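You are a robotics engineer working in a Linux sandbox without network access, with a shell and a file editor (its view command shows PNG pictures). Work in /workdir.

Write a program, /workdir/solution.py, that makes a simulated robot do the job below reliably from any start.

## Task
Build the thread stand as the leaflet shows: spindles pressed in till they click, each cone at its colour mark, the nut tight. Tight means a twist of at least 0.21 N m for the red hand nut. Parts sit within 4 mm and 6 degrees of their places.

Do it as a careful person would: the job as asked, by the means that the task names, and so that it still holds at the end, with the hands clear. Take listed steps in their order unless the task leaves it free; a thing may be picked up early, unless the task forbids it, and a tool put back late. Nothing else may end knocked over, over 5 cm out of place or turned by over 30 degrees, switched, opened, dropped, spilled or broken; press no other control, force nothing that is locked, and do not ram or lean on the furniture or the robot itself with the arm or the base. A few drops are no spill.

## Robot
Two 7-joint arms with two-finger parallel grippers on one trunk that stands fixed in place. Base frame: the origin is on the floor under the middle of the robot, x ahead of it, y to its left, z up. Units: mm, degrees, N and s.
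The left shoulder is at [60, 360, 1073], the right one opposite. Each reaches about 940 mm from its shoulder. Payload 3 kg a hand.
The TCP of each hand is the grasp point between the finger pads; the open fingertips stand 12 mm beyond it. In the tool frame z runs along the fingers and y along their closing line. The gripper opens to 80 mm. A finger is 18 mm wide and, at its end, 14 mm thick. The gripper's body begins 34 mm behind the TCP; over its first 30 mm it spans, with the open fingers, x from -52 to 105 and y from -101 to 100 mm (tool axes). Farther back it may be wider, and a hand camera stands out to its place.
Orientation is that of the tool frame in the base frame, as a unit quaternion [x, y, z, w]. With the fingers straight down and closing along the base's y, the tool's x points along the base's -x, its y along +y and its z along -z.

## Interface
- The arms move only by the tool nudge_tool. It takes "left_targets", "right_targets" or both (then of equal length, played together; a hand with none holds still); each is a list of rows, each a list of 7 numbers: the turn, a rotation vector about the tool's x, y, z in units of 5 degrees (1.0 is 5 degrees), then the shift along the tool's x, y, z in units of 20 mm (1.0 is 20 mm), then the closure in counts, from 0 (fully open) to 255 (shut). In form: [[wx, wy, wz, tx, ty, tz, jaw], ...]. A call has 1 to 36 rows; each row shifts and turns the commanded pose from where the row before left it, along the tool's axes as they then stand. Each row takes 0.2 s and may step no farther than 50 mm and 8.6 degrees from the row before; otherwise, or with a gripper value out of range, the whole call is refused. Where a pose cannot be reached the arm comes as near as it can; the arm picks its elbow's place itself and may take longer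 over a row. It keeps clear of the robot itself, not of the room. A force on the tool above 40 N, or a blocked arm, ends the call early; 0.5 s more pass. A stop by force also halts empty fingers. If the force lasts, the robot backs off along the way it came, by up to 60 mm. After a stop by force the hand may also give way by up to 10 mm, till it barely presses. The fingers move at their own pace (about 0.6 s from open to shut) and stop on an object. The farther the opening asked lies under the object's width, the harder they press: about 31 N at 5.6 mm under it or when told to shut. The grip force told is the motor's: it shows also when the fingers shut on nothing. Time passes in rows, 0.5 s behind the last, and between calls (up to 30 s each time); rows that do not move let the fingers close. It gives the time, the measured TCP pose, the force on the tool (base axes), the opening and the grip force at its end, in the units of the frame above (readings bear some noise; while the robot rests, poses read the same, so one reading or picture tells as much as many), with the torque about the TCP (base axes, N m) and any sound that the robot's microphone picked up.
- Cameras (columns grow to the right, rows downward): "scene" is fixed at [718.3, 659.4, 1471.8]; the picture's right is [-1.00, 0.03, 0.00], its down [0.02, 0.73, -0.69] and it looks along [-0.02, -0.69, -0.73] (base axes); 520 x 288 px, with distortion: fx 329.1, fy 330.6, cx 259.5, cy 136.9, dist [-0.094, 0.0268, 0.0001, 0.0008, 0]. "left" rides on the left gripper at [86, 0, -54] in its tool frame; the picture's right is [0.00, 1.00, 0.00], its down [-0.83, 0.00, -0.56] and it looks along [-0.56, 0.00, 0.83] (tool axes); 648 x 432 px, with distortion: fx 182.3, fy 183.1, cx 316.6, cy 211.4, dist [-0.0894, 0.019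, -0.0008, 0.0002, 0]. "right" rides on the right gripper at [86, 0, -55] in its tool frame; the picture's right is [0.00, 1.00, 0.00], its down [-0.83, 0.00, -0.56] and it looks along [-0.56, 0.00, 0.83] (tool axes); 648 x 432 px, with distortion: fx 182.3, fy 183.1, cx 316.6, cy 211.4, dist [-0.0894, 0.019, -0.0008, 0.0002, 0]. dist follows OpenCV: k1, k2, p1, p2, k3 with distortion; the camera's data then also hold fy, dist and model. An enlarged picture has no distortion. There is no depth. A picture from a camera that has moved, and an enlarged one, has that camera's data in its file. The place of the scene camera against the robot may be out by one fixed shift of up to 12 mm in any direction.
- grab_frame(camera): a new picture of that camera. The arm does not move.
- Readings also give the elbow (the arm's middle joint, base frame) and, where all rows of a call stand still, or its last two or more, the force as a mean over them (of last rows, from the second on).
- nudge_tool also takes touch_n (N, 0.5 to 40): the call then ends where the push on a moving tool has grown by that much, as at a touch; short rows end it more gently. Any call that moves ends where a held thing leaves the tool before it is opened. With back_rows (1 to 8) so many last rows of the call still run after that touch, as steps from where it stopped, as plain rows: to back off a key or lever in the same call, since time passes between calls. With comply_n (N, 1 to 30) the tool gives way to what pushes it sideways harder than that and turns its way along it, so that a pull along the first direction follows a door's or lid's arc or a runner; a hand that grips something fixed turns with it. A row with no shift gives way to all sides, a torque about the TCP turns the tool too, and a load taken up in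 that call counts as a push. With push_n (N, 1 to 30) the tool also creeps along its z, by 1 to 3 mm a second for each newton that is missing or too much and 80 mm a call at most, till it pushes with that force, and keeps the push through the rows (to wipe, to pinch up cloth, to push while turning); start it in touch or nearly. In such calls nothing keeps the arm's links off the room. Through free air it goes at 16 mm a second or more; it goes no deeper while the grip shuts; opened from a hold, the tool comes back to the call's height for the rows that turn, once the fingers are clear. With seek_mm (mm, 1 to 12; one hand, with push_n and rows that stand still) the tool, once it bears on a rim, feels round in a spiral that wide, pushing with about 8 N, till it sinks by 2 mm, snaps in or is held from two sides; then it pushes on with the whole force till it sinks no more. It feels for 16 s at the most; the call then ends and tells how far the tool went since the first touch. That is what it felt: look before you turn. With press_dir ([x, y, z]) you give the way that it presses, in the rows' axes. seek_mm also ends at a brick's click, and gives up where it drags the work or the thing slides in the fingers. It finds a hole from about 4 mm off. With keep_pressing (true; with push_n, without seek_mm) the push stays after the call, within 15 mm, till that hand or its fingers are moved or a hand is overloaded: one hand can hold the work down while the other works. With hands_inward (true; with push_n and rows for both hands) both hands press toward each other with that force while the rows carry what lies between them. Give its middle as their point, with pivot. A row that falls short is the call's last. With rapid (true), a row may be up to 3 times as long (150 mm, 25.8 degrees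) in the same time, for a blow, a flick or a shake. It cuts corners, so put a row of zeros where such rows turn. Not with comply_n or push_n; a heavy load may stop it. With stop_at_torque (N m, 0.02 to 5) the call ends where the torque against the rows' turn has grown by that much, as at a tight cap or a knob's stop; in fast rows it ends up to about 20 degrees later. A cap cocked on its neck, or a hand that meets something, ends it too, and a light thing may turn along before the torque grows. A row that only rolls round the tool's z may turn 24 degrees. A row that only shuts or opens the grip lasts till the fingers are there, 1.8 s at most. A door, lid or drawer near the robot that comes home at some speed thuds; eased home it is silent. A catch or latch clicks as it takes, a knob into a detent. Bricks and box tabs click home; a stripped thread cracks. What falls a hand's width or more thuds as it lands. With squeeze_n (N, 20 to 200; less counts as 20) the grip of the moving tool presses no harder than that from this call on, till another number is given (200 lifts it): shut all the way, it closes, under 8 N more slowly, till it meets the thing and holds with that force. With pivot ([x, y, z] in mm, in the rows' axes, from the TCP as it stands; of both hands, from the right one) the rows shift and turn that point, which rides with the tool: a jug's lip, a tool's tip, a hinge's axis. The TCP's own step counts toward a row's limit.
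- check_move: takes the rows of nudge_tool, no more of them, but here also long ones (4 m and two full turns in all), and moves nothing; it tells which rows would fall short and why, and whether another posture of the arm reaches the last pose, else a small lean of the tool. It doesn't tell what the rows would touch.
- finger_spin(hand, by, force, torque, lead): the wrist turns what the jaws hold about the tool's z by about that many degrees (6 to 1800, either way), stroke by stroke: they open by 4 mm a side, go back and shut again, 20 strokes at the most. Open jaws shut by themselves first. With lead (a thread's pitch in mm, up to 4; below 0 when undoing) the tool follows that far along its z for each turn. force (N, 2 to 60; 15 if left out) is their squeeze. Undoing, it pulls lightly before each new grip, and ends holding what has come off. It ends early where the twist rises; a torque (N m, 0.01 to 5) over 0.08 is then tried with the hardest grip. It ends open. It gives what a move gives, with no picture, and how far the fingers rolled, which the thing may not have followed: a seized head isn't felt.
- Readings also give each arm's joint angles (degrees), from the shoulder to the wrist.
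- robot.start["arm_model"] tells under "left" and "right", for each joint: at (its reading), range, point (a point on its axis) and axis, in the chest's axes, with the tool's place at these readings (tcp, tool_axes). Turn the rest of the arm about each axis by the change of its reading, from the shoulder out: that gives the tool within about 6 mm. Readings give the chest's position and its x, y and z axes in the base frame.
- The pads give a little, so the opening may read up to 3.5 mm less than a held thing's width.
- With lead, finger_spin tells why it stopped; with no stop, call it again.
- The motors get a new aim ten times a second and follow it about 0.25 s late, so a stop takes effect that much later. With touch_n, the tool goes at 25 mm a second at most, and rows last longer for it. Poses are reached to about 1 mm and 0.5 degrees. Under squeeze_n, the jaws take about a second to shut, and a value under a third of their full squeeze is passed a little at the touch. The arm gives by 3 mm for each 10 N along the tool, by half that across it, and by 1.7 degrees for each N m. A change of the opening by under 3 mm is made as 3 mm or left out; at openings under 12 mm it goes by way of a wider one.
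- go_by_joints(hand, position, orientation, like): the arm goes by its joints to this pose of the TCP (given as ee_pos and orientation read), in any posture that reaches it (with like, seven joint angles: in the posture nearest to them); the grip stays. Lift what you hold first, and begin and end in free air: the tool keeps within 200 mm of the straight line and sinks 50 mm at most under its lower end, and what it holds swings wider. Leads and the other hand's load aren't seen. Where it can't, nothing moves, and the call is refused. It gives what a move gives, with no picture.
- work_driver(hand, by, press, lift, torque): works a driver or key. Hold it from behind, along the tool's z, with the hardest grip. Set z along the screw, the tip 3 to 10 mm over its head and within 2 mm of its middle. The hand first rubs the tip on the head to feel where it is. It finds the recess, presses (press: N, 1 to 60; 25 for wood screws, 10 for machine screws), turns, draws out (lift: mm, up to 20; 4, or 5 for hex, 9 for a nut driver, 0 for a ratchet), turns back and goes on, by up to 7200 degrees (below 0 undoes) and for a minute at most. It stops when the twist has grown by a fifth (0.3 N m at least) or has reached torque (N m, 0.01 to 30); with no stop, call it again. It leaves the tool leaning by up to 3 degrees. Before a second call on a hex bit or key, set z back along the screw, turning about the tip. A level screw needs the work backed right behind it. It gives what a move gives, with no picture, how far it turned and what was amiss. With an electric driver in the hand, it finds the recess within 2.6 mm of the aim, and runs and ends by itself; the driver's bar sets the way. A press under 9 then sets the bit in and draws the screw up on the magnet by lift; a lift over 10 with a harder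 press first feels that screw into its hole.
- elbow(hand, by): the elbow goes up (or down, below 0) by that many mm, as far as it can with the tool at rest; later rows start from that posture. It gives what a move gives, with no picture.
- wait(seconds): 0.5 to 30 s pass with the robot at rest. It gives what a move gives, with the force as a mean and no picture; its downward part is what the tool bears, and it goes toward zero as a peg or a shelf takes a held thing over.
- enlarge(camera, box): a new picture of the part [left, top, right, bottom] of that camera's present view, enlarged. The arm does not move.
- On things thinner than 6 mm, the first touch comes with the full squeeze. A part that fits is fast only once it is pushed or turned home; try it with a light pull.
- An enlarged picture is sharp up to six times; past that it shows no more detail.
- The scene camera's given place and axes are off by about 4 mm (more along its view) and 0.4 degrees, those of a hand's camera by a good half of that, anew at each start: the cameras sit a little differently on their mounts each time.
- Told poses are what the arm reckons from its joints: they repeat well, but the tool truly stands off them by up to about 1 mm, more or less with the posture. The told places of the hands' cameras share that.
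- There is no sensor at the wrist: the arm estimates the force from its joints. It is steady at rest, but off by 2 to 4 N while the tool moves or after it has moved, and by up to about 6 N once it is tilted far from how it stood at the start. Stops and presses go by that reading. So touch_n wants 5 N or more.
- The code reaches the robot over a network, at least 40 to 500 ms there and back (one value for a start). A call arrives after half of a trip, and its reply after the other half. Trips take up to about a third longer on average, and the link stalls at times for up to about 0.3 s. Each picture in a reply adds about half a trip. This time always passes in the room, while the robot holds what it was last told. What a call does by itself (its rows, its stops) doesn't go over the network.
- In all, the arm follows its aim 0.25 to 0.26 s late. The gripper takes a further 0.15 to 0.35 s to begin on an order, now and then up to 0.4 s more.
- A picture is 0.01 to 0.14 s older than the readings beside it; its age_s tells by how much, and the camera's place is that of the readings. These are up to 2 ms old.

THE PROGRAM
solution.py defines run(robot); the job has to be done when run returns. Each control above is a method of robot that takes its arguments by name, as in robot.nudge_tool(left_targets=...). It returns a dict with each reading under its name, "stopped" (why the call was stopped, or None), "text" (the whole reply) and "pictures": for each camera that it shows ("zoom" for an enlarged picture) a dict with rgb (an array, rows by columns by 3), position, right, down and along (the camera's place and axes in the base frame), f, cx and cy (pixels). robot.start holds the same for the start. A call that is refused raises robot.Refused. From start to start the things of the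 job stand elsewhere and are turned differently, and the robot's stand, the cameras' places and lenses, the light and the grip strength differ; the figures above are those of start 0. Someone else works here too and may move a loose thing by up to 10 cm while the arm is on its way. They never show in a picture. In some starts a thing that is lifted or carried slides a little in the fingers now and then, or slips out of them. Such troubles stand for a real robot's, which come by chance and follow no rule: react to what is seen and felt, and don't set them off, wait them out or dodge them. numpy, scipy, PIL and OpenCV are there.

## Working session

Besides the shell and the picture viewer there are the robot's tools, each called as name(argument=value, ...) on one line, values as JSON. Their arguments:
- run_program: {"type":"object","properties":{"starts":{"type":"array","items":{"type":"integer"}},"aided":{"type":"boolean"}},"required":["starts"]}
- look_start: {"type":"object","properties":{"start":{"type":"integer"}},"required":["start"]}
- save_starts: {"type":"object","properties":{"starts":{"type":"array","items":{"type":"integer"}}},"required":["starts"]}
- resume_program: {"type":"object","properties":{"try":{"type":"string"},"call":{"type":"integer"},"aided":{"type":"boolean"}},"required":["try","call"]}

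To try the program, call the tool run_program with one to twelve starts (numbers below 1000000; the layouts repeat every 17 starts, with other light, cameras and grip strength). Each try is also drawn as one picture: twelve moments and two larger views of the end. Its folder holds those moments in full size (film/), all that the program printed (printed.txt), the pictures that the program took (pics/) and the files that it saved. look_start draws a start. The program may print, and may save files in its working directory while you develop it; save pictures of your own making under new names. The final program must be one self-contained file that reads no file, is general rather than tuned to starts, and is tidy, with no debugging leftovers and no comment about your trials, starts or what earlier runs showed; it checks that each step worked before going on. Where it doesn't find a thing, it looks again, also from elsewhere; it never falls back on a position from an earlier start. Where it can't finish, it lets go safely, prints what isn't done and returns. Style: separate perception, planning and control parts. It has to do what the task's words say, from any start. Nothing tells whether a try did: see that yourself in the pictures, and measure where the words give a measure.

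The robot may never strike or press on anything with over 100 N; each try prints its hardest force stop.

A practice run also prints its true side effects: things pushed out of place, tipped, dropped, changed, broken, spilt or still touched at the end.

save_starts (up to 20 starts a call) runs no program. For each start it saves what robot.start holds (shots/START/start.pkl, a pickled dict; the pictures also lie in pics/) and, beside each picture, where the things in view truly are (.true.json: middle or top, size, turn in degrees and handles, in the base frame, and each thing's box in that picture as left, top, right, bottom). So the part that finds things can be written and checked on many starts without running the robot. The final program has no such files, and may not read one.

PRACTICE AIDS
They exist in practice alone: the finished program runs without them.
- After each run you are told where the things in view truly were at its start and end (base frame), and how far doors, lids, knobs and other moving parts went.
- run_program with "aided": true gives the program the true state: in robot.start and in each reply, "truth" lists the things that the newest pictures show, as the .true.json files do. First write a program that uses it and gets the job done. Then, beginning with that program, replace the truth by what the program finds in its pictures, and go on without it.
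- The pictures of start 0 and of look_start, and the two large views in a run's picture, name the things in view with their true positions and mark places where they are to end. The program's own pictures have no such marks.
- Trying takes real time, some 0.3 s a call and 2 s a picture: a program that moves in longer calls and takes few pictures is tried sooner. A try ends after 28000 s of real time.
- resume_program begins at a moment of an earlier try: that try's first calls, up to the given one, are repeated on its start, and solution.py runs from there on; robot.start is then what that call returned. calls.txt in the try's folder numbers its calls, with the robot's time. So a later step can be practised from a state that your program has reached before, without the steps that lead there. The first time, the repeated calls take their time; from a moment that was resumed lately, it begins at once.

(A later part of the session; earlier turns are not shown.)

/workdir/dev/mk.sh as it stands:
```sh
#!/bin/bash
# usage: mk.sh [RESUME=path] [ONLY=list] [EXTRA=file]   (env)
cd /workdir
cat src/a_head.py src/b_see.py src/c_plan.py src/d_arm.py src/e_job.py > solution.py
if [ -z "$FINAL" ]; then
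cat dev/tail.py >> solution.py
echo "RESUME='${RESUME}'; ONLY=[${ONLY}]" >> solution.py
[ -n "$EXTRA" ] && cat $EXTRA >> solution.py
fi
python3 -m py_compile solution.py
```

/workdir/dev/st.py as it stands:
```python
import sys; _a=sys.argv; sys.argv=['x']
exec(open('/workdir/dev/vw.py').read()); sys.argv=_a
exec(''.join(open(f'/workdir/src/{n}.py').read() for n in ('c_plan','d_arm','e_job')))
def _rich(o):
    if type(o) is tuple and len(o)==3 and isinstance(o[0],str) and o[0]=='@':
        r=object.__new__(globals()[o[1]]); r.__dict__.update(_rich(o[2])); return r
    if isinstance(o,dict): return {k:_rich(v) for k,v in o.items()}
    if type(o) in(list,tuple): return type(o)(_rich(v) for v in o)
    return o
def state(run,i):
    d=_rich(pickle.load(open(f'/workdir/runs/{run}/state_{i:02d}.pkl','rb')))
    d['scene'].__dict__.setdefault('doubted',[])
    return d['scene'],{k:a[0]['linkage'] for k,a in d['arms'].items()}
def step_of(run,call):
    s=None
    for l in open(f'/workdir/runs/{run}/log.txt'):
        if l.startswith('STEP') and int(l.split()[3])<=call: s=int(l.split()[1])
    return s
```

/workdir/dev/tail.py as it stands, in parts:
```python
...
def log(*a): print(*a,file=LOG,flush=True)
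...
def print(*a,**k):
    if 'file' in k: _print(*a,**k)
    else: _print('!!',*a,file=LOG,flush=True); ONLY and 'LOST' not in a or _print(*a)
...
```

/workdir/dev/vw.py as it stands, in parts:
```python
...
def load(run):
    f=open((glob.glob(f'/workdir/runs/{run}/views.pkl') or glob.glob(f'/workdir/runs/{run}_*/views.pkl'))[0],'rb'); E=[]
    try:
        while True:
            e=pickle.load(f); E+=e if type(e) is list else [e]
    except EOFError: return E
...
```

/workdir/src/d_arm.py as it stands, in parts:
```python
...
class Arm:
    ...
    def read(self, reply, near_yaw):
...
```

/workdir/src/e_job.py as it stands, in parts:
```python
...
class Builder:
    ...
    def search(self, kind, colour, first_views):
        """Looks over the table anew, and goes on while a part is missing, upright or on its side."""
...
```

View /workdir/tmp/m.png

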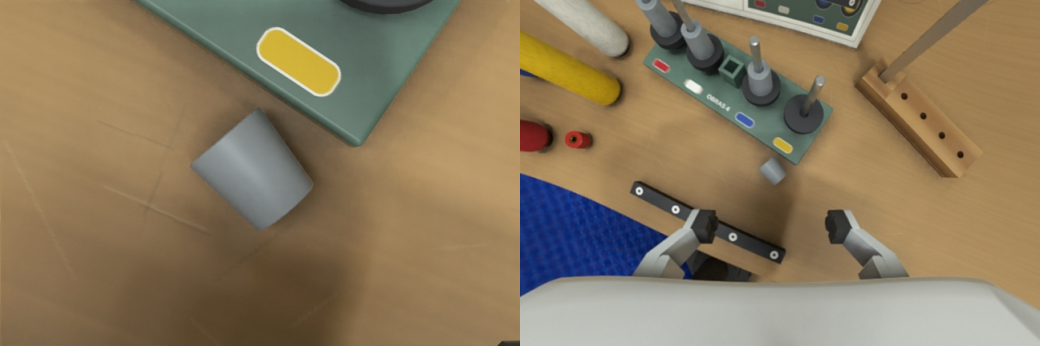

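```bash
cd /workdir; dev/mk.sh; tail -2 solution.py; nproc
```

```text
        _flush(); log('END',STATE['calls'],STATE['time'],'real',round(time.time()-t0),'cpu',round(time.process_time()))
RESUME=''; ONLY=[]
2
```

run_program(starts=[34,35,36,37,38,39,40,41,42,43,44,45], aided=true)

```text
start 34: the program ran to its end; ended at 1212 s after 544 calls; force stops 0; side effects: none; picture: runs/033_start34/film.png
truly, at the start (base frame, mm): stand base middle [803.0, 14.0, 762.0], turned -90.0 degrees; black cone plate middle [626.0, -218.0, 745.0], turned -85.0 degrees; cone holder middle [660.0, 133.0, 757.0], turned -86.0 degrees; red thread cone middle [603.0, 300.0, 794.0], turned -64.0 degrees; black cone plate middle [636.0, -297.0, 745.0], turned -88.0 degrees; cone holder middle [709.0, 57.0, 757.0], turned -94.0 degrees; white thread cone middle [816.0, 243.0, 794.0], turned -86.0 degrees; black cone plate middle [732.0, -222.0, 745.0], turned -82.0 degrees; cone holder middle [663.0, -50.0, 757.0], turned -113.0 degrees; blue thread cone middle [832.0, 333.0, 794.0], turned -119.0 degrees; black cone plate middle [720.0, -304.0, 745.0], turned -96.0 degrees; cone holder middle [681.0, -119.0, 757.0], turned -111.0 degrees; yellow thread cone middle [684.0, 206.0, 794.0], turned -89.0 degrees; square mast middle [839.0, -236.0, 851.0], turned -98.0 degrees; thread guide bar middle [599.0, -5.0, 746.0], turned -97.0 degrees; spindle middle [833.0, -281.0, 795.0], turned -98.0 degrees
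truly, at the end (base frame, mm): stand base middle [803.0, 14.0, 762.0], turned -90.0 degrees; black cone plate middle [811.0, 138.0, 777.0], turned -56.0 degrees; red thread cone middle [812.0, 136.0, 836.0], turned -19.0 degrees; black cone plate middle [812.0, -111.0, 777.0], turned -23.0 degrees; white thread cone middle [812.0, 66.0, 836.0], turned -96.0 degrees; black cone plate middle [811.0, 66.0, 777.0], turned -67.0 degrees; blue thread cone middle [812.0, -38.0, 836.0], turned -148.0 degrees; black cone plate middle [812.0, -39.0, 777.0], turned -71.0 degrees; yellow thread cone middle [811.0, -113.0, 836.0], turned -109.0 degrees; square mast middle [811.0, 14.0, 862.0], turned -87.0 degrees; thread guide bar middle [811.0, 14.0, 952.0], turned 89.0 degrees; red hand nut middle [811.0, 14.0, 966.0], turned -132.0 degrees; pin block middle [827.0, -326.0, 752.0], turned -98.0 degrees
Trying again: there is no longer room for the hand at the holder.
[0.0, 0.01, 0.07, -0.1, -0.05, 0.08, -0.03, 0.02, 0.01, 0.02, 0.02, -0.06, -0.05, 0.01, -0.03, 0.11, -0.06, 0.05, -0.01, 0.0, 0.07, 0.04, -0.08, -0.11, 0.09, 0.0, 0.52, 0.14, 0.3]

start 35: the program ran to its end; ended at 1220 s after 537 calls; force stops 0; side effects: none; picture: runs/033_start35/film.png
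truly, at the start (base frame, mm): stand base middle [789.0, 7.0, 762.0], turned -91.0 degrees; black cone plate middle [577.0, -177.0, 745.0], turned -99.0 degrees; cone holder middle [609.0, 102.0, 757.0], turned -84.0 degrees; red thread cone middle [610.0, 306.0, 794.0], turned -113.0 degrees; black cone plate middle [623.0, -347.0, 745.0], turned -117.0 degrees; cone holder middle [682.0, 74.0, 757.0], turned -81.0 degrees; white thread cone middle [798.0, 247.0, 794.0], turned -89.0 degrees; black cone plate middle [659.0, -213.0, 745.0], turned -104.0 degrees; cone holder middle [694.0, -6.0, 757.0], turned -82.0 degrees; blue thread cone middle [767.0, 369.0, 794.0], turned -121.0 degrees; black cone plate middle [716.0, -306.0, 745.0], turned -121.0 degrees; cone holder middle [621.0, -65.0, 757.0], turned -95.0 degrees; yellow thread cone middle [699.0, 272.0, 794.0], turned -74.0 degrees; square mast middle [826.0, -203.0, 851.0], turned -79.0 degrees; thread guide bar middle [557.0, 11.0, 746.0], turned -87.0 degrees; spindle middle [835.0, -247.0, 795.0], turned -79.0 degrees
truly, at the end (base frame, mm): stand base middle [789.0, 7.0, 762.0], turned -91.0 degrees; black cone plate middle [801.0, 131.0, 777.0], turned -70.0 degrees; red thread cone middle [803.0, 131.0, 836.0], turned -70.0 degrees; black cone plate middle [795.0, -117.0, 777.0], turned -50.0 degrees; white thread cone middle [800.0, 59.0, 836.0], turned -101.0 degrees; black cone plate middle [799.0, 58.0, 777.0], turned -77.0 degrees; blue thread cone middle [798.0, -45.0, 836.0], turned -152.0 degrees; black cone plate middle [797.0, -45.0, 777.0], turned -97.0 degrees; yellow thread cone middle [796.0, -116.0, 836.0], turned -136.0 degrees; square mast middle [797.0, 7.0, 862.0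], turned -89.0 degrees; thread guide bar middle [797.0, 7.0, 952.0], turned 88.0 degrees; red hand nut middle [797.0, 6.0, 966.0], turned -140.0 degrees; pin block middle [843.0, -291.0, 752.0], turned -79.0 degrees
Trying again: the fingers did not close on the plate.
Trying again: no yellow cone is to be had.
[-0.13, 0.06, 0.01, 0.08, -0.16, -0.11, 0.05, 0.01, 0.0, 0.09, -0.04, 0.01, 0.07, 0.02, 0.09, -0.11, -0.02, 0.02, 0.02, 0.05, 0.06, -0.13, 0.0, 0.4, 0.18, 0.25, 0.16, 0.34]

start 36: the program ran to its end; ended at 1179 s after 555 calls; force stops 0; side effects: none; picture: runs/033_start36/film.png
truly, at the start (base frame, mm): stand base middle [777.0, 11.0, 762.0], turned -84.0 degrees; black cone plate middle [576.0, -209.0, 745.0], turned -101.0 degrees; cone holder middle [666.0, 103.0, 757.0], turned -100.0 degrees; red thread cone middle [603.0, 319.0, 794.0], turned -85.0 degrees; black cone plate middle [617.0, -327.0, 745.0], turned -99.0 degrees; cone holder middle [635.0, 45.0, 757.0], turned -87.0 degrees; white thread cone middle [791.0, 232.0, 794.0], turned -103.0 degrees; black cone plate middle [732.0, -203.0, 745.0], turned -94.0 degrees; cone holder middle [652.0, -40.0, 757.0], turned -65.0 degrees; blue thread cone middle [716.0, 315.0, 794.0], turned -104.0 degrees; black cone plate middle [750.0, -298.0, 745.0], turned -72.0 degrees; cone holder middle [638.0, -103.0, 757.0], turned -80.0 degrees; yellow thread cone middle [694.0, 225.0, 794.0], turned -92.0 degrees; square mast middle [875.0, -238.0, 851.0], turned -99.0 degrees; thread guide bar middle [574.0, 8.0, 746.0], turned -95.0 degrees; spindle middle [868.0, -283.0, 795.0], turned -99.0 degrees
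truly, at the end (base frame, mm): stand base middle [777.0, 11.0, 762.0], turned -84.0 degrees; black cone plate middle [772.0, 136.0, 777.0], turned -79.0 degrees; red thread cone middle [771.0, 134.0, 836.0], turned -33.0 degrees; black cone plate middle [791.0, -39.0, 777.0], turned -114.0 degrees; white thread cone middle [781.0, 64.0, 836.0], turned -116.0 degrees; black cone plate middle [799.0, -111.0, 777.0], turned -102.0 degrees; blue thread cone middle [793.0, -39.0, 836.0], turned -133.0 degrees; black cone plate middle [780.0, 64.0, 777.0], turned -35.0 degrees; yellow thread cone middle [801.0, -110.0, 836.0], turned -115.0 degrees; square mast middle [785.0, 12.0, 862.0], turned -81.0 degrees; thread guide bar middle [785.0, 12.0, 952.0], turned 96.0 degrees; red hand nut middle [785.0, 12.0, 966.0], turned 163.0 degrees; pin block middle [861.0, -327.0, 752.0], turned -99.0 degrees
Trying again: the plate is no longer where it was.
[0.07, 0.02, 0.12, -0.01, 0.11, -0.08, -0.14, 0.0, 0.01, -0.05, 0.05, 0.01, -0.02, 0.01, 0.0, -0.01, 0.09, 0.05, 0.09, 0.04, -0.01, -0.02, -0.09, 0.16, 0.12, 0.46, 0.12, 0.2, 0.55]

start 37: the program ran to its end; ended at 1285 s after 599 calls; force stops 0; side effects: none; picture: runs/033_start37/film.png
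truly, at the start (base frame, mm): stand base middle [822.0, -2.0, 762.0], turned -96.0 degrees; black cone plate middle [579.0, -196.0, 745.0], turned -99.0 degrees; cone holder middle [711.0, 118.0, 757.0], turned -76.0 degrees; red thread cone middle [732.0, 316.0, 794.0], turned -83.0 degrees; black cone plate middle [645.0, -307.0, 745.0], turned -101.0 degrees; cone holder middle [676.0, 25.0, 757.0], turned -72.0 degrees; white thread cone middle [881.0, 247.0, 794.0], turned -69.0 degrees; black cone plate middle [751.0, -220.0, 745.0], turned -86.0 degrees; cone holder middle [681.0, -33.0, 757.0], turned -97.0 degrees; blue thread cone middle [880.0, 343.0, 794.0], turned -67.0 degrees; black cone plate middle [727.0, -315.0, 745.0], turned -94.0 degrees; cone holder middle [713.0, -129.0, 757.0], turned -91.0 degrees; yellow thread cone middle [779.0, 224.0, 794.0], turned -114.0 degrees; square mast middle [834.0, -248.0, 851.0], turned -91.0 degrees; thread guide bar middle [608.0, 19.0, 746.0], turned -84.0 degrees; spindle middle [833.0, -293.0, 795.0], turned -91.0 degrees
truly, at the end (base frame, mm): stand base middle [822.0, -2.0, 762.0], turned -96.0 degrees; black cone plate middle [842.0, 120.0, 777.0], turned -74.0 degrees; red thread cone middle [842.0, 119.0, 836.0], turned -43.0 degrees; black cone plate middle [826.0, -55.0, 777.0], turned -81.0 degrees; white thread cone middle [833.0, 49.0, 836.0], turned -76.0 degrees; black cone plate middle [835.0, 49.0, 777.0], turned -22.0 degrees; blue thread cone middle [827.0, -55.0, 836.0], turned -103.0 degrees; black cone plate middle [819.0, -126.0, 777.0], turned -29.0 degrees; yellow thread cone middle [819.0, -126.0, 836.0], turned -134.0 degrees; square mast middle [830.0, -3.0, 862.0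], turned -93.0 degrees; thread guide bar middle [830.0, -3.0, 952.0], turned 84.0 degrees; red hand nut middle [830.0, -3.0, 966.0], turned -150.0 degrees; pin block middle [832.0, -338.0, 752.0], turned -91.0 degrees
Trying again: the bar slipped out of the fingers.
[-0.01, 0.04, -0.02, -0.01, 0.0, -0.01, 0.01, 0.07, 0.02, 0.01, 0.03, -0.02, 0.12, 0.09, 0.0, 0.01, -0.01, 0.03, 0.03, -0.02, 0.01, 0.0, 0.0, -0.01, 0.1, 0.01, -0.01, 0.01, -0.01, 0.0, 0.03, 0.28, 0.22, 0.29]

start 38: the program ran to its end; ended at 1224 s after 583 calls; force stops 0; side effects: none; picture: runs/033_start38/film.png
truly, at the start (base frame, mm): stand base middle [816.0, 12.0, 762.0], turned -101.0 degrees; black cone plate middle [647.0, -214.0, 745.0], turned -83.0 degrees; cone holder middle [653.0, 155.0, 757.0], turned -119.0 degrees; red thread cone middle [615.0, 288.0, 794.0], turned -127.0 degrees; black cone plate middle [561.0, -273.0, 745.0], turned -100.0 degrees; cone holder middle [652.0, 91.0, 757.0], turned -92.0 degrees; white thread cone middle [896.0, 255.0, 794.0], turned -89.0 degrees; black cone plate middle [729.0, -223.0, 745.0], turned -97.0 degrees; cone holder middle [636.0, -4.0, 757.0], turned -63.0 degrees; blue thread cone middle [807.0, 349.0, 794.0], turned -96.0 degrees; black cone plate middle [725.0, -339.0, 745.0], turned -73.0 degrees; cone holder middle [623.0, -97.0, 757.0], turned -110.0 degrees; yellow thread cone middle [732.0, 264.0, 794.0], turned -70.0 degrees; square mast middle [811.0, -208.0, 851.0], turned -74.0 degrees; thread guide bar middle [563.0, -70.0, 746.0], turned -89.0 degrees; spindle middle [824.0, -252.0, 795.0], turned -74.0 degrees
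truly, at the end (base frame, mm): stand base middle [816.0, 12.0, 762.0], turned -101.0 degrees; black cone plate middle [848.0, 132.0, 777.0], turned -54.0 degrees; red thread cone middle [847.0, 131.0, 836.0], turned -93.0 degrees; black cone plate middle [834.0, 62.0, 777.0], turned -56.0 degrees; white thread cone middle [833.0, 64.0, 836.0], turned -114.0 degrees; black cone plate middle [801.0, -111.0, 777.0], turned -118.0 degrees; blue thread cone middle [816.0, -40.0, 836.0], turned -117.0 degrees; black cone plate middle [815.0, -40.0, 777.0], turned -44.0 degrees; cone holder middle [848.0, 132.0, 799.0], turned -86.0 degrees; yellow thread cone middle [801.0, -112.0, 836.0], turned -91.0 degrees; square mast middle [824.0, 11.0, 862.0], turned -98.0 degrees; thread guide bar middle [824.0, 11.0, 952.0], turned 79.0 degrees; red hand nut middle [824.0, 11.0, 966.0], turned -174.0 degrees; pin block middle [836.0, -295.0, 752.0], turned -74.0 degrees
Trying again: the white cone slipped out of the fingers.
[0.06, -0.03, 0.04, -0.19, 0.05, 0.21, 0.11, 0.01, 0.01, 0.0, 0.01, 0.0, 0.01, 0.01, 0.03, -0.01, 0.02, 0.02, -0.03, 0.0, 0.02, 0.0, 0.01, 0.02, 0.01, 0.01, 0.08, 0.02, 0.01, 0.02, 0.0, 0.63, 0.25, 0.55]

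start 39: the program ran to its end; ended at 1091 s after 496 calls; force stops 0; side effects: none; picture: runs/033_start39/film.png
truly, at the start (base frame, mm): stand base middle [779.0, 26.0, 762.0], turned -89.0 degrees; black cone plate middle [591.0, -207.0, 745.0], turned -108.0 degrees; cone holder middle [637.0, 85.0, 757.0], turned -98.0 degrees; red thread cone middle [712.0, 317.0, 794.0], turned -122.0 degrees; black cone plate middle [611.0, -326.0, 745.0], turned -71.0 degrees; cone holder middle [660.0, 24.0, 757.0], turned -96.0 degrees; white thread cone middle [843.0, 251.0, 794.0], turned -101.0 degrees; black cone plate middle [708.0, -222.0, 745.0], turned -94.0 degrees; cone holder middle [655.0, -45.0, 757.0], turned -83.0 degrees; blue thread cone middle [924.0, 318.0, 794.0], turned -71.0 degrees; black cone plate middle [770.0, -322.0, 745.0], turned -98.0 degrees; cone holder middle [623.0, -127.0, 757.0], turned -105.0 degrees; yellow thread cone middle [697.0, 235.0, 794.0], turned -94.0 degrees; square mast middle [850.0, -264.0, 851.0], turned -83.0 degrees; thread guide bar middle [559.0, 27.0, 746.0], turned -94.0 degrees; spindle middle [855.0, -308.0, 795.0], turned -83.0 degrees
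truly, at the end (base frame, mm): stand base middle [779.0, 26.0, 762.0], turned -89.0 degrees; black cone plate middle [785.0, 149.0, 777.0], turned -112.0 degrees; red thread cone middle [784.0, 148.0, 836.0], turned -76.0 degrees; black cone plate middle [789.0, -98.0, 777.0], turned 1.0 degrees; white thread cone middle [786.0, 78.0, 836.0], turned -110.0 degrees; black cone plate middle [788.0, -26.0, 777.0], turned -73.0 degrees; blue thread cone middle [790.0, -25.0, 836.0], turned -100.0 degrees; black cone plate middle [786.0, 78.0, 777.0], turned -102.0 degrees; yellow thread cone middle [791.0, -99.0, 836.0], turned -118.0 degrees; square mast middle [787.0, 26.0, 862.0], turned -86.0 degrees; thread guide bar middle [787.0, 26.0, 952.0], turned 90.0 degrees; red hand nut middle [787.0, 26.0, 966.0], turned -174.0 degrees; pin block middle [860.0, -353.0, 752.0], turned -84.0 degrees
[0.03, -0.03, 0.09, 0.09, -0.06, 0.02, 0.0, 0.05, -0.09, 0.03, -0.03, 0.02, 0.01, 0.12, 0.01, 0.1, 0.14, -0.09, 0.01, -0.03, 0.01, 0.02, 0.37, 0.34]

start 40: the program ran to its end; ended at 1115 s after 530 calls; force stops 0; side effects: none; picture: runs/033_start40/film.png
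truly, at the start (base frame, mm): stand base middle [800.0, 20.0, 762.0], turned -93.0 degrees; black cone plate middle [607.0, -184.0, 745.0], turned -79.0 degrees; cone holder middle [575.0, 20.0, 757.0], turned -83.0 degrees; red thread cone middle [672.0, 364.0, 794.0], turned -62.0 degrees; black cone plate middle [598.0, -296.0, 745.0], turned -81.0 degrees; cone holder middle [680.0, 64.0, 757.0], turned -74.0 degrees; white thread cone middle [836.0, 250.0, 794.0], turned -61.0 degrees; black cone plate middle [730.0, -216.0, 745.0], turned -115.0 degrees; cone holder middle [669.0, -36.0, 757.0], turned -91.0 degrees; blue thread cone middle [791.0, 355.0, 794.0], turned -74.0 degrees; black cone plate middle [765.0, -331.0, 745.0], turned -121.0 degrees; cone holder middle [671.0, -99.0, 757.0], turned -90.0 degrees; yellow thread cone middle [727.0, 263.0, 794.0], turned -106.0 degrees; square mast middle [854.0, -234.0, 851.0], turned -89.0 degrees; thread guide bar middle [621.0, 8.0, 746.0], turned -90.0 degrees; spindle middle [855.0, -279.0, 795.0], turned -89.0 degrees
truly, at the end (base frame, mm): stand base middle [800.0, 20.0, 762.0], turned -93.0 degrees; black cone plate middle [814.0, 144.0, 777.0], turned -57.0 degrees; red thread cone middle [815.0, 145.0, 836.0], turned -28.0 degrees; black cone plate middle [802.0, -105.0, 777.0], turned -14.0 degrees; white thread cone middle [812.0, 71.0, 836.0], turned -74.0 degrees; black cone plate middle [810.0, 72.0, 777.0], turned -47.0 degrees; blue thread cone middle [808.0, -33.0, 836.0], turned -102.0 degrees; black cone plate middle [806.0, -33.0, 777.0], turned -106.0 degrees; yellow thread cone middle [801.0, -106.0, 836.0], turned -129.0 degrees; square mast middle [808.0, 20.0, 862.0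], turned -92.0 degrees; thread guide bar middle [808.0, 20.0, 952.0], turned 87.0 degrees; red hand nut middle [808.0, 20.0, 966.0], turned -153.0 degrees; pin block middle [856.0, -324.0, 752.0], turned -89.0 degrees
Trying again: the plate is no longer where it was.
[-0.07, 0.01, 0.04, 0.09, -0.08, -0.06, -0.21, 0.01, -0.1, -0.11, 0.01, -0.07, 0.12, 0.0, 0.01, 0.0, 0.07, 0.01, 0.0, 0.01, 0.0, 0.15, 0.1, 0.02, 0.39, 0.03, 0.23, 0.3]

start 41: the program ran to its end; ended at 1156 s after 528 calls; force stops 0; side effects: none; picture: runs/033_start41/film.png
truly, at the start (base frame, mm): stand base middle [770.0, 6.0, 762.0], turned -93.0 degrees; black cone plate middle [648.0, -183.0, 745.0], turned -124.0 degrees; cone holder middle [644.0, 85.0, 757.0], turned -82.0 degrees; red thread cone middle [728.0, 332.0, 794.0], turned -107.0 degrees; black cone plate middle [591.0, -278.0, 745.0], turned -75.0 degrees; cone holder middle [640.0, 16.0, 757.0], turned -80.0 degrees; white thread cone middle [892.0, 149.0, 794.0], turned -98.0 degrees; black cone plate middle [730.0, -210.0, 745.0], turned -90.0 degrees; cone holder middle [621.0, -39.0, 757.0], turned -86.0 degrees; blue thread cone middle [814.0, 312.0, 794.0], turned -62.0 degrees; black cone plate middle [707.0, -302.0, 745.0], turned -74.0 degrees; cone holder middle [670.0, -102.0, 757.0], turned -88.0 degrees; yellow thread cone middle [789.0, 222.0, 794.0], turned -85.0 degrees; square mast middle [808.0, -246.0, 851.0], turned -83.0 degrees; thread guide bar middle [569.0, -57.0, 746.0], turned -86.0 degrees; spindle middle [813.0, -291.0, 795.0], turned -83.0 degrees
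truly, at the end (base frame, mm): stand base middle [770.0, 6.0, 762.0], turned -93.0 degrees; black cone plate middle [785.0, 130.0, 777.0], turned -102.0 degrees; red thread cone middle [785.0, 130.0, 836.0], turned -75.0 degrees; white thread cone middle [783.0, 57.0, 836.0], turned -106.0 degrees; black cone plate middle [772.0, -119.0, 777.0], turned -87.0 degrees; blue thread cone middle [776.0, -44.0, 836.0], turned -95.0 degrees; black cone plate middle [781.0, 58.0, 777.0], turned -46.0 degrees; cone holder middle [785.0, 130.0, 799.0], turned -71.0 degrees; yellow thread cone middle [771.0, -120.0, 836.0], turned -108.0 degrees; square mast middle [778.0, 6.0, 862.0], turned -92.0 degrees; thread guide bar middle [778.0, 6.0, 952.0], turned 87.0 degrees; spindle middle [785.0, 130.0, 806.0], turned -6.0 degrees; red hand nut middle [778.0, 6.0, 966.0], turned -104.0 degrees; pin block middle [818.0, -335.0, 752.0], turned -83.0 degrees
[0.17, -0.19, 0.26, -0.08, -0.07, 0.14, 0.03, 0.23, 0.02, -0.2, 0.03, 0.02, 0.09, 0.03, -0.02, -0.04, 0.14, -0.08, 0.07, 0.23, -0.13, 0.38, 0.24, 0.06, 0.06, 0.12, 0.26, 0.1, 0.31, 0.1, 0.12, 0.29]

start 42: the program ran to its end; ended at 1411 s after 660 calls; force stops 0; side effects: none; picture: runs/033_start42/film.png
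truly, at the start (base frame, mm): stand base middle [811.0, 9.0, 762.0], turned -80.0 degrees; black cone plate middle [606.0, -189.0, 745.0], turned -90.0 degrees; cone holder middle [628.0, 90.0, 757.0], turned -61.0 degrees; red thread cone middle [581.0, 308.0, 794.0], turned -101.0 degrees; black cone plate middle [620.0, -304.0, 745.0], turned -83.0 degrees; cone holder middle [686.0, 49.0, 757.0], turned -78.0 degrees; white thread cone middle [839.0, 234.0, 794.0], turned -91.0 degrees; black cone plate middle [685.0, -218.0, 745.0], turned -96.0 degrees; cone holder middle [642.0, -39.0, 757.0], turned -94.0 degrees; blue thread cone middle [881.0, 317.0, 794.0], turned -78.0 degrees; black cone plate middle [736.0, -343.0, 745.0], turned -80.0 degrees; cone holder middle [623.0, -125.0, 757.0], turned -100.0 degrees; yellow thread cone middle [720.0, 243.0, 794.0], turned -79.0 degrees; square mast middle [834.0, -220.0, 851.0], turned -92.0 degrees; thread guide bar middle [563.0, -5.0, 746.0], turned -84.0 degrees; spindle middle [833.0, -265.0, 795.0], turned -92.0 degrees
truly, at the end (base frame, mm): stand base middle [811.0, 9.0, 762.0], turned -80.0 degrees; black cone plate middle [842.0, -111.0, 777.0], turned -56.0 degrees; red thread cone middle [799.0, 134.0, 836.0], turned -51.0 degrees; black cone plate middle [828.0, -40.0, 777.0], turned -25.0 degrees; white thread cone middle [809.0, 62.0, 836.0], turned -96.0 degrees; black cone plate middle [798.0, 133.0, 777.0], turned -65.0 degrees; blue thread cone middle [829.0, -39.0, 836.0], turned -108.0 degrees; black cone plate middle [810.0, 61.0, 777.0], turned -20.0 degrees; yellow thread cone middle [842.0, -111.0, 836.0], turned -134.0 degrees; square mast middle [819.0, 11.0, 862.0],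 turned -79.0 degrees; thread guide bar middle [819.0, 11.0, 952.0], turned 100.0 degrees; red hand nut middle [819.0, 11.0, 966.0], turned -173.0 degrees; pin block middle [831.0, -310.0, 752.0], turned -92.0 degrees
Trying again: the plate slipped out of the fingers.
Trying again: the holder slipped out of the fingers.
Trying again: the blue cone slipped out of the fingers.
[0.01, -0.03, -0.26, -0.13, -0.25, 0.1, -0.07, 0.02, 0.02, 0.0, 0.01, 0.02, -0.02, -0.08, 0.13, 0.01, 0.02, -0.02, 0.0, 0.0, 0.04, 0.0, 0.01, 0.17, 0.0, 0.03, 0.0, 0.02, 0.02, 0.29, 0.07, 0.22, 0.2, 0.14, 0.35]

start 43: the program ran to its end; ended at 1293 s after 551 calls; force stops 0; side effects: none; picture: runs/033_start43/film.png
truly, at the start (base frame, mm): stand base middle [797.0, 15.0, 762.0], turned -80.0 degrees; black cone plate middle [622.0, -194.0, 745.0], turned -68.0 degrees; cone holder middle [674.0, 85.0, 757.0], turned -87.0 degrees; red thread cone middle [682.0, 366.0, 794.0], turned -81.0 degrees; black cone plate middle [636.0, -345.0, 745.0], turned -72.0 degrees; cone holder middle [670.0, 18.0, 757.0], turned -83.0 degrees; white thread cone middle [813.0, 234.0, 794.0], turned -99.0 degrees; black cone plate middle [703.0, -218.0, 745.0], turned -87.0 degrees; cone holder middle [673.0, -40.0, 757.0], turned -106.0 degrees; blue thread cone middle [758.0, 347.0, 794.0], turned -96.0 degrees; black cone plate middle [718.0, -298.0, 745.0], turned -88.0 degrees; cone holder middle [668.0, -116.0, 757.0], turned -91.0 degrees; yellow thread cone middle [681.0, 233.0, 794.0], turned -98.0 degrees; square mast middle [848.0, -266.0, 851.0], turned -103.0 degrees; thread guide bar middle [601.0, 26.0, 746.0], turned -82.0 degrees; spindle middle [838.0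, -310.0, 795.0], turned -103.0 degrees
truly, at the end (base frame, mm): stand base middle [797.0, 15.0, 762.0], turned -80.0 degrees; black cone plate middle [785.0, 139.0, 777.0], turned -50.0 degrees; red thread cone middle [785.0, 138.0, 836.0], turned -31.0 degrees; black cone plate middle [827.0, -106.0, 777.0], turned 6.0 degrees; white thread cone middle [797.0, 68.0, 836.0], turned -109.0 degrees; black cone plate middle [815.0, -35.0, 777.0], turned -88.0 degrees; blue thread cone middle [815.0, -33.0, 836.0], turned -138.0 degrees; black cone plate middle [797.0, 68.0, 777.0], turned -34.0 degrees; yellow thread cone middle [826.0, -105.0, 836.0], turned -120.0 degrees; square mast middle [805.0, 16.0, 862.0], turned -78.0 degrees; thread guide bar middle [805.0, 16.0, 952.0], turned 99.0 degrees; red hand nut middle [805.0, 16.0, 966.0], turned -165.0 degrees; pin block middle [828.0, -354.0, 752.0], turned -103.0 degrees
Trying again: the plate slipped out of the fingers.
Trying again: the plate slipped out of the fingers.
Trying again: the red cone is no longer where it was.
[0.0, -0.08, -0.23, 0.04, 0.0, -0.04, -0.11, 0.03, 0.01, 0.0, -0.02, 0.02, 0.0, 0.0, 0.0, 0.0, 0.01, 0.0, 0.09, 0.02, 0.01, -0.01, -0.03, -0.01, 0.24, 0.68, 0.54]

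start 44: the program ran to its end; ended at 1300 s after 567 calls; force stops 0; side effects: none; picture: runs/033_start44/film.png
truly, at the start (base frame, mm): stand base middle [772.0, 19.0, 762.0], turned -90.0 degrees; black cone plate middle [622.0, -193.0, 745.0], turned -88.0 degrees; cone holder middle [648.0, 110.0, 757.0], turned -94.0 degrees; red thread cone middle [708.0, 324.0, 794.0], turned -99.0 degrees; black cone plate middle [619.0, -320.0, 745.0], turned -101.0 degrees; cone holder middle [641.0, 51.0, 757.0], turned -95.0 degrees; white thread cone middle [942.0, 197.0, 794.0], turned -115.0 degrees; black cone plate middle [759.0, -199.0, 745.0], turned -101.0 degrees; cone holder middle [661.0, -39.0, 757.0], turned -113.0 degrees; blue thread cone middle [801.0, 372.0, 794.0], turned -103.0 degrees; black cone plate middle [758.0, -345.0, 745.0], turned -116.0 degrees; cone holder middle [680.0, -122.0, 757.0], turned -93.0 degrees; yellow thread cone middle [695.0, 236.0, 794.0], turned -93.0 degrees; square mast middle [859.0, -214.0, 851.0], turned -91.0 degrees; thread guide bar middle [582.0, 26.0, 746.0], turned -88.0 degrees; spindle middle [858.0, -259.0, 795.0], turned -91.0 degrees
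truly, at the end (base frame, mm): stand base middle [772.0, 19.0, 762.0], turned -90.0 degrees; black cone plate middle [780.0, 143.0, 777.0], turned -65.0 degrees; red thread cone middle [779.0, 144.0, 836.0], turned -54.0 degrees; black cone plate middle [781.0, -33.0, 777.0], turned -77.0 degrees; white thread cone middle [782.0, 72.0, 836.0], turned -124.0 degrees; black cone plate middle [781.0, -105.0, 777.0], turned -85.0 degrees; blue thread cone middle [781.0, -31.0, 836.0], turned -130.0 degrees; black cone plate middle [781.0, 71.0, 777.0], turned -84.0 degrees; yellow thread cone middle [781.0, -103.0, 836.0], turned -115.0 degrees; square mast middle [780.0, 19.0, 862.0], turned -90.0 degrees; thread guide bar middle [780.0, 19.0, 952.0], turned 86.0 degrees; red hand nut middle [780.0, 19.0, 966.0], turned -169.0 degrees; pin block middle [858.0, -304.0, 752.0], turned -91.0 degrees
Trying again: the holder slipped out of the fingers.
Trying again: the blue cone slipped out of the fingers.
[0.0, -0.02, -0.11, 0.1, 0.06, -0.06, 0.02, 0.09, -0.02, 0.03, 0.02, 0.05, -0.16, -0.03, 0.0, 0.03, -0.07, 0.01, 0.02, 0.1, -0.09, 0.05, 0.58, 0.17, 0.44]

start 45: the program ran to its end; ended at 1096 s after 523 calls; force stops 0; side effects: none; picture: runs/033_start45/film.png
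truly, at the start (base frame, mm): stand base middle [802.0, 17.0, 762.0], turned -89.0 degrees; black cone plate middle [645.0, -199.0, 745.0], turned -74.0 degrees; cone holder middle [675.0, 122.0, 757.0], turned -84.0 degrees; red thread cone middle [646.0, 316.0, 794.0], turned -114.0 degrees; black cone plate middle [598.0, -295.0, 745.0], turned -93.0 degrees; cone holder middle [688.0, 59.0, 757.0], turned -111.0 degrees; white thread cone middle [799.0, 250.0, 794.0], turned -86.0 degrees; black cone plate middle [748.0, -214.0, 745.0], turned -92.0 degrees; cone holder middle [705.0, -35.0, 757.0], turned -104.0 degrees; blue thread cone middle [750.0, 364.0, 794.0], turned -86.0 degrees; black cone plate middle [721.0, -341.0, 745.0], turned -87.0 degrees; cone holder middle [691.0, -100.0, 757.0], turned -91.0 degrees; yellow thread cone middle [693.0, 192.0, 794.0], turned -83.0 degrees; square mast middle [831.0, -198.0, 851.0], turned -75.0 degrees; thread guide bar middle [587.0, -5.0, 746.0], turned -98.0 degrees; spindle middle [842.0, -241.0, 795.0], turned -75.0 degrees
truly, at the end (base frame, mm): stand base middle [802.0, 17.0, 762.0], turned -89.0 degrees; black cone plate middle [809.0, 141.0, 777.0], turned -43.0 degrees; red thread cone middle [808.0, 141.0, 836.0], turned -69.0 degrees; black cone plate middle [811.0, -107.0, 777.0], turned -34.0 degrees; white thread cone middle [811.0, 69.0, 836.0], turned -95.0 degrees; black cone plate middle [810.0, 69.0, 777.0], turned -61.0 degrees; blue thread cone middle [813.0, -35.0, 836.0], turned -115.0 degrees; black cone plate middle [811.0, -35.0, 777.0], turned -56.0 degrees; yellow thread cone middle [812.0, -107.0, 836.0], turned -128.0 degrees; square mast middle [810.0, 17.0, 862.0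], turned -90.0 degrees; thread guide bar middle [810.0, 17.0, 952.0], turned 90.0 degrees; red hand nut middle [810.0, 17.0, 966.0], turned -132.0 degrees; pin block middle [853.0, -285.0, 752.0], turned -75.0 degrees
Trying again: there is no longer room for the hand at the holder.
[0.02, -0.02, -0.01, 0.03, 0.04, 0.03, 0.02, 0.02, 0.01, 0.01, 0.0, -0.01, 0.01, 0.0, 0.02, -0.03, 0.05, 0.02, 0.02, 0.08, 0.0, 0.01, 0.04, 0.0, 0.03, -0.08, 0.01, 0.76, 0.12, 0.42]
```

```bash
cd /workdir; grep -l crack runs/*/log.txt | wc -l; grep -h "heard" runs/03*/log.txt | grep -o "heard[^']*" | sort | uniq -c; cat > tmp/t7.py <<'E'
import glob,re,numpy as np
for d in sorted(glob.glob('runs/033_*')):
    L=open(d+'/log.txt').read().split('\n'); i=[k for k,l in enumerate(L) if l.startswith("==== ('nut'")][0]
    L=L[i:]; j=[k for k,l in enumerate(L) if l.startswith('!! [')][0]; tw=eval(L[j][3:])
    g=[(float(l.split()[3]),np.array(re.search(r'\[(.*?)\]',l).group(1).split(),float)) for l in L[:j] if ' grip ' in l]
    op=[p[3] for o,p in g if o==44][-len(tw):]; cl=[p[3] for o,p in g if o==0][-len(tw)+1:]
    t=np.cumsum([(a-b)/360 for a,b in zip(cl,op[1:])])+0.15
    print(d[-2:],'stroke %.0f'%(cl[1]-op[2]),' '.join('%.1f:%.2f'%(a,b) for a,b in list(zip(t,tw[1:]))[-9:]))
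E
python3 tmp/t7.py; tail -qn1 runs/033_*/log.txt
```

```text
0
    132 heard: snap
34 stroke 75 4.8:0.07 5.1:0.04 5.3:-0.08 5.6:-0.11 5.8:0.09 6.1:0.00 6.3:0.52 6.5:0.14 6.8:0.30
35 stroke 85 5.2:0.05 5.4:0.06 5.7:-0.13 6.0:0.00 6.2:0.40 6.5:0.18 6.8:0.25 7.0:0.16 7.3:0.34
36 stroke 85 5.4:-0.01 5.7:-0.02 6.0:-0.09 6.2:0.16 6.5:0.12 6.7:0.46 7.0:0.12 7.3:0.20 7.5:0.55
37 stroke 60 5.0:0.01 5.2:-0.01 5.4:0.01 5.6:-0.01 5.8:0.00 6.0:0.03 6.2:0.28 6.3:0.22 6.6:0.29
38 stroke 60 5.0:0.01 5.2:0.08 5.4:0.02 5.6:0.01 5.8:0.02 6.0:0.00 6.2:0.63 6.3:0.25 6.6:0.55
39 stroke 90 4.3:0.10 4.6:0.14 4.8:-0.09 5.1:0.01 5.4:-0.03 5.7:0.01 6.0:0.02 6.3:0.37 6.5:0.34
40 stroke 80 4.9:0.01 5.1:0.00 5.4:0.15 5.7:0.10 5.9:0.02 6.2:0.39 6.4:0.03 6.6:0.23 6.9:0.30
41 stroke 90 6.5:0.06 6.8:0.06 7.1:0.12 7.3:0.26 7.7:0.10 7.9:0.31 8.2:0.10 8.5:0.12 8.8:0.29
42 stroke 65 5.5:0.00 5.8:0.02 6.0:0.02 6.2:0.29 6.4:0.07 6.6:0.22 6.8:0.20 7.0:0.14 7.2:0.35
43 stroke 80 4.7:0.09 4.9:0.02 5.1:0.01 5.4:-0.01 5.7:-0.03 5.9:-0.01 6.2:0.24 6.4:0.68 6.6:0.54
44 stroke 90 4.6:-0.07 4.8:0.01 5.1:0.02 5.4:0.10 5.7:-0.09 6.0:0.05 6.3:0.58 6.5:0.17 6.8:0.44
45 stroke 70 4.8:0.01 5.0:0.04 5.2:0.00 5.5:0.03 5.7:-0.08 5.9:0.01 6.2:0.76 6.4:0.12 6.6:0.42
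END 544 1211.6 real 1229 cpu 89
END 537 1220.1 real 1275 cpu 98
END 555 1178.3 real 1265 cpu 94
END 599 1284.8 real 1252 cpu 85
END 583 1224.1 real 1247 cpu 91
END 496 1090.5 real 1150 cpu 84
END 530 1114.6 real 1174 cpu 93
END 528 1155.3 real 1263 cpu 89
END 660 1410.3 real 1350 cpu 130
END 551 1292.6 real 1225 cpu 107
END 567 1299.2 real 1340 cpu 102
END 523 1095.4 real 1148 cpu 90
```

```bash
cd /workdir; awk '/^!! \[/{f=1} f' runs/033_start44/log.txt | cut -c1-190 | tail -n +2 | head -50; for d in runs/033_*; do echo $d $(awk '/^!! \[/{f=1} f' $d/log.txt | grep "see.* bar" | grep -o "yaw [-0-9.]*" | tr '\n' ' ') $(grep FINAL $d/log.txt | grep -oE "'(stand base|square mast|thread guide bar)', \[[^]]*\], [-0-9.]*" | sed -E "s/, \[.*\],//"); done
```

```text
    539 l grip 44 44.1 [779.8  19.6 976.5 -54.4  30.4] F [-0.4 -1.7 -2.5] T -0.05 
    540 l [ 754.7   56.5 1002.7  -54.6   30.2] e [-0.5  0.8 -0.2 -0.2 -0. ] F [ 0.1 -0.5 -2.2] T -0.03 g 44.1 q44,53  
  see 114 nut [781.7  18.5 958. ] d [-1.  1.  0.] yaw 0.5 q 0.89 []
  see 115 bar [780.7  19.6 946. ] d [ 0.5 -0.1  0. ] yaw -5.5 q 0.71 [([780.0, 19.0], [946.0, 958.0], 85.0, 0)]
    543 l [ 779.8   20.  1002.7  -25.3   30. ] e [ 0.   0.   0.6 -0.   0.1] F [ 0.5 -0.1 -3.3] T 0.01 g 44.1 q40,32  
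    544 l [779.8  20.  975.  -25.3  30. ] e [ 0.   0.3  0.6 -0.   0.2] F [-2.  -0.4 -3. ] T 0.16 g 44.1 q42,30 touch 
    545 l grip 0.0 28.9 [779.7  20.3 975.5 -25.4  30.2] F [-1.4 -0.5 -3. ] T 0.16 
    546 l [779.4  19.5 975.6 -20.3  30.2] e [ 0.1  0.3 -0.1 -0.3 -0. ] F [-1.5 -1.1 -2.8] T -0.07 g 28.9 q41,27  
    547 l grip 44 44.1 [779.6  19.8 975.5 -20.1  30.2] F [-1.9 -0.6 -2.1] T 0.03 
    548 l [ 736.7   35.3 1002.7  -20.3   30.2] e [ 0.1  0.5 -0.4  0.2  0.1] F [-0.3 -0.8 -2.6] T 0.03 g 44.1 q31,30  
  see 116 nut [780.4  19.1 958. ] d [ 0. -0.  0.] yaw 0.5 q 0.89 []
  see 117 bar [780.4  19.1 946. ] d [-0.1  0.4  0. ] yaw -1.0 q 0.79 [([780.0, 19.0], [946.0, 958.0], 89.0, 0)]
    551 l [ 779.5   19.5 1002.7  -25.3   30. ] e [-0.2  0.4 -0.3 -0.1 -0.2] F [-1.4  0.1 -1.7] T 0.04 g 44.1 q40,32  
    552 l [779.5  19.5 975.  -25.3  30. ] e [-0.1 -0.7  0.2 -0.1 -0.2] F [ 0.2  0.  -0.8] T 0.05 g 44.1 q42,30 touch 
    553 l grip 0.0 28.9 [779.6  19.1 975.4 -25.4  29.8] F [ 0.2 -0.3 -0.7] T 0.04 
    554 l [779.7  19.4 975.2 -23.8  29.8] e [-0.1 -0.3  0.2 -0.7 -0. ] F [ 1.3 -0.2 -1.3] T -0.28 g 28.9 q42,30  
    555 l grip 44 43.7 [779.6  19.1 975.5 -23.8  29.8] F [ 0.8  0.  -1.1] T -0.07 
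    556 l [ 737.2   38.2 1002.7  -23.8   29.8] e [-0.3  0.3  0.2 -0.1  0.1] F [-0.3 -1.1 -1.9] T 0.0 g 43.7 q32,32  
  see 118 nut [780.4  19.1 958. ] d [0.  0.4 0. ] yaw 0.5 q 0.89 []
  see 119 bar [780.4  19.5 946. ] d [0.2 0.5 0. ] yaw -1.4 q 0.81 [([780.0, 19.0], [946.0, 958.0], 89.0, 0)]
    559 l [ 779.5   19.9 1002.7  -25.3   30. ] e [-0.3 -0.1 -0.2  0.3  0.1] F [-1.7 -0.3 -2.3] T -0.01 g 43.7 q40,32  
    560 l [779.5  19.9 975.  -25.3  30. ] e [ 0.8 -0.2  0.5 -0.2  0.1] F [ 0.2 -0.3 -1.8] T 0.13 g 43.7 q42,31 touch 
    561 l grip 0.0 28.9 [780.4  19.9 974.9 -25.5  30.1] F [ 0.3 -1.3 -1.4] T 0.1 
    562 l [780.2  19.2 975.5 -23.5  30.1] e [ 0.1  0.2 -0.6 -0.6 -0. ] F [-0.6 -0.7 -3.7] T -0.2 g 28.9 q42,30  
    563 l grip 44 43.7 [780.6  19.  975.3 -23.5  30.2] F [-0.1 -0.5 -2.1] T 0.12 
    564 l [ 737.6   37.7 1002.7  -23.5   30.1] e [ 0.   0.  -0.3 -0.   0. ] F [ 0.  -1.7 -2. ] T -0.03 g 43.7 q32,32  
  see 120 nut [780.4  19.1 958. ] d [-0.2  0.6  0. ] yaw 0.5 q 0.89 []
STEP 19 calls 565 time 1294.1
    566 l [ 700.  480. 1050.   20.   20.] e [ 1.  -0.6 -0.4 -0.2  0. ] F [-0.3 -0.8 -0.5] T -0.02 g 43.7 q11,26  
FINAL [('stand base', [772.0, 19.0, 762.0], -90.0, 0), ('square mast', [780.0, 19.0, 862.0], -90.0, 0), ('thread guide bar', [780.0, 19.0, 952.0], 86.0, 0), ('red hand nut', [780.0, 19.0, 96
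END 567 1299.2 real 1340 cpu 102
runs/033_start34 yaw -6.0 yaw -0.8 'stand base' -90.0 'square mast' -87.0 'thread guide bar' 89.0
runs/033_start35 yaw -7.5 yaw -2.2 'stand base' -91.0 'square mast' -89.0 'thread guide bar' 88.0
runs/033_start36 yaw 5.0 yaw 6.1 'stand base' -84.0 'square mast' -81.0 'thread guide bar' 96.0
runs/033_start37 yaw -8.2 yaw -5.6 'stand base' -96.0 'square mast' -93.0 'thread guide bar' 84.0
runs/033_start38 yaw -14.5 yaw -10.8 'stand base' -101.0 'square mast' -98.0 'thread guide bar' 79.0
runs/033_start39 yaw -4.4 yaw 0.1 'stand base' -89.0 'square mast' -86.0 'thread guide bar' 90.0
runs/033_start40 yaw -4.0 yaw -2.9 'stand base' -93.0 'square mast' -92.0 'thread guide bar' 87.0
runs/033_start41 yaw -5.8 yaw -2.8 'stand base' -93.0 'square mast' -92.0 'thread guide bar' 87.0
runs/033_start42 yaw 7.6 yaw 10.2 'stand base' -80.0 'square mast' -79.0 'thread guide bar' 100.0
runs/033_start43 yaw 9.0 'stand base' -80.0 'square mast' -78.0 'thread guide bar' 99.0
runs/033_start44 yaw -5.5 yaw -1.0 yaw -1.4 'stand base' -90.0 'square mast' -90.0 'thread guide bar' 86.0
runs/033_start45 yaw 0.4 'stand base' -89.0 'square mast' -90.0 'thread guide bar' 90.0
```

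```bash
cd /workdir; cat > tmp/t8.py <<'E'
import sys; sys.argv=['x']
exec(open('/workdir/dev/st.py').read())
import re
for d in sorted(glob.glob('runs/033_*')):
    E=load(d[5:]); out=[]
    for e in E[-8:]:
        T={k['name'].split()[-1]:k['yaw'] for k in e['truth'] or []}
        if 'thing' in e and e['thing']['kind'] in('nut','bar') and e['thing']['place'][2]>900: out.append((T.get('nut'),T.get('bar'),T.get('mast')))
    f=[l for l in open(d+'/log.txt') if l.startswith('FINAL')][0]; T={k[0].split()[-1]:k[2] for k in eval(f[6:])}
    print(d[-2:],out,'final',(T.get('nut'),T.get('bar'),T.get('mast')))
E
python3 tmp/t8.py; tail -12 runs/033_start44/calls.txt | cut -c1-120
```

```text
34 [(None, 85.0, -92.0), (None, 85.0, -92.0), (None, 89.0, -87.0), (None, 89.0, -87.0)] final (-132.0, 89.0, -87.0)
35 [(None, 83.0, -94.0), (None, 83.0, -94.0), (None, 88.0, -89.0), (None, 88.0, -89.0)] final (-140.0, 88.0, -89.0)
36 [(None, 94.0, -83.0), (None, 94.0, -83.0), (None, 96.0, -81.0), (None, 96.0, -81.0)] final (163.0, 96.0, -81.0)
37 [(None, 82.0, -96.0), (None, 82.0, -96.0), (None, 84.0, -93.0), (None, 84.0, -93.0)] final (-150.0, 84.0, -93.0)
38 [(None, 76.0, -102.0), (None, 76.0, -102.0), (None, 79.0, -98.0), (None, 79.0, -98.0)] final (-174.0, 79.0, -98.0)
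39 [(None, 86.0, -91.0), (None, 86.0, -91.0), (None, 90.0, -86.0), (None, 90.0, -86.0)] final (-174.0, 90.0, -86.0)
40 [(None, 86.0, -93.0), (None, 86.0, -93.0), (None, 87.0, -92.0), (None, 87.0, -92.0)] final (-153.0, 87.0, -92.0)
41 [(None, 84.0, -94.0), (None, 84.0, -94.0), (None, 87.0, -92.0), (None, 87.0, -92.0)] final (-104.0, 87.0, -92.0)
42 [(None, 98.0, -82.0), (None, 98.0, -82.0), (None, 100.0, -79.0), (None, 100.0, -79.0)] final (-173.0, 100.0, -79.0)
43 [(None, 100.0, -80.0), (None, 99.0, -78.0), (None, 99.0, -78.0)] final (-165.0, 99.0, -78.0)
44 [(None, 85.0, -91.0), (None, 85.0, -91.0), (None, 89.0, -87.0), (None, 89.0, -87.0), (None, 89.0, -87.0), (None, 89.0, -87.0), (None, 86.0, -90.0)] final (-169.0, 86.0, -90.0)
45 [(None, 91.0, -89.0), (None, 90.0, -90.0), (None, 90.0, -90.0)] final (-132.0, 90.0, -90.0)
556 1279.3 s nudge_tool
557 1279.5 s enlarge
558 1280.1 s enlarge
559 1282.5 s nudge_tool
560 1284.8 s nudge_tool
561 1286.7 s nudge_tool
562 1289.5 s nudge_tool
563 1291.6 s nudge_tool
564 1294.1 s nudge_tool
565 1294.4 s enlarge
566 1299.2 s nudge_tool
567 1299.5 s grab_frame
```

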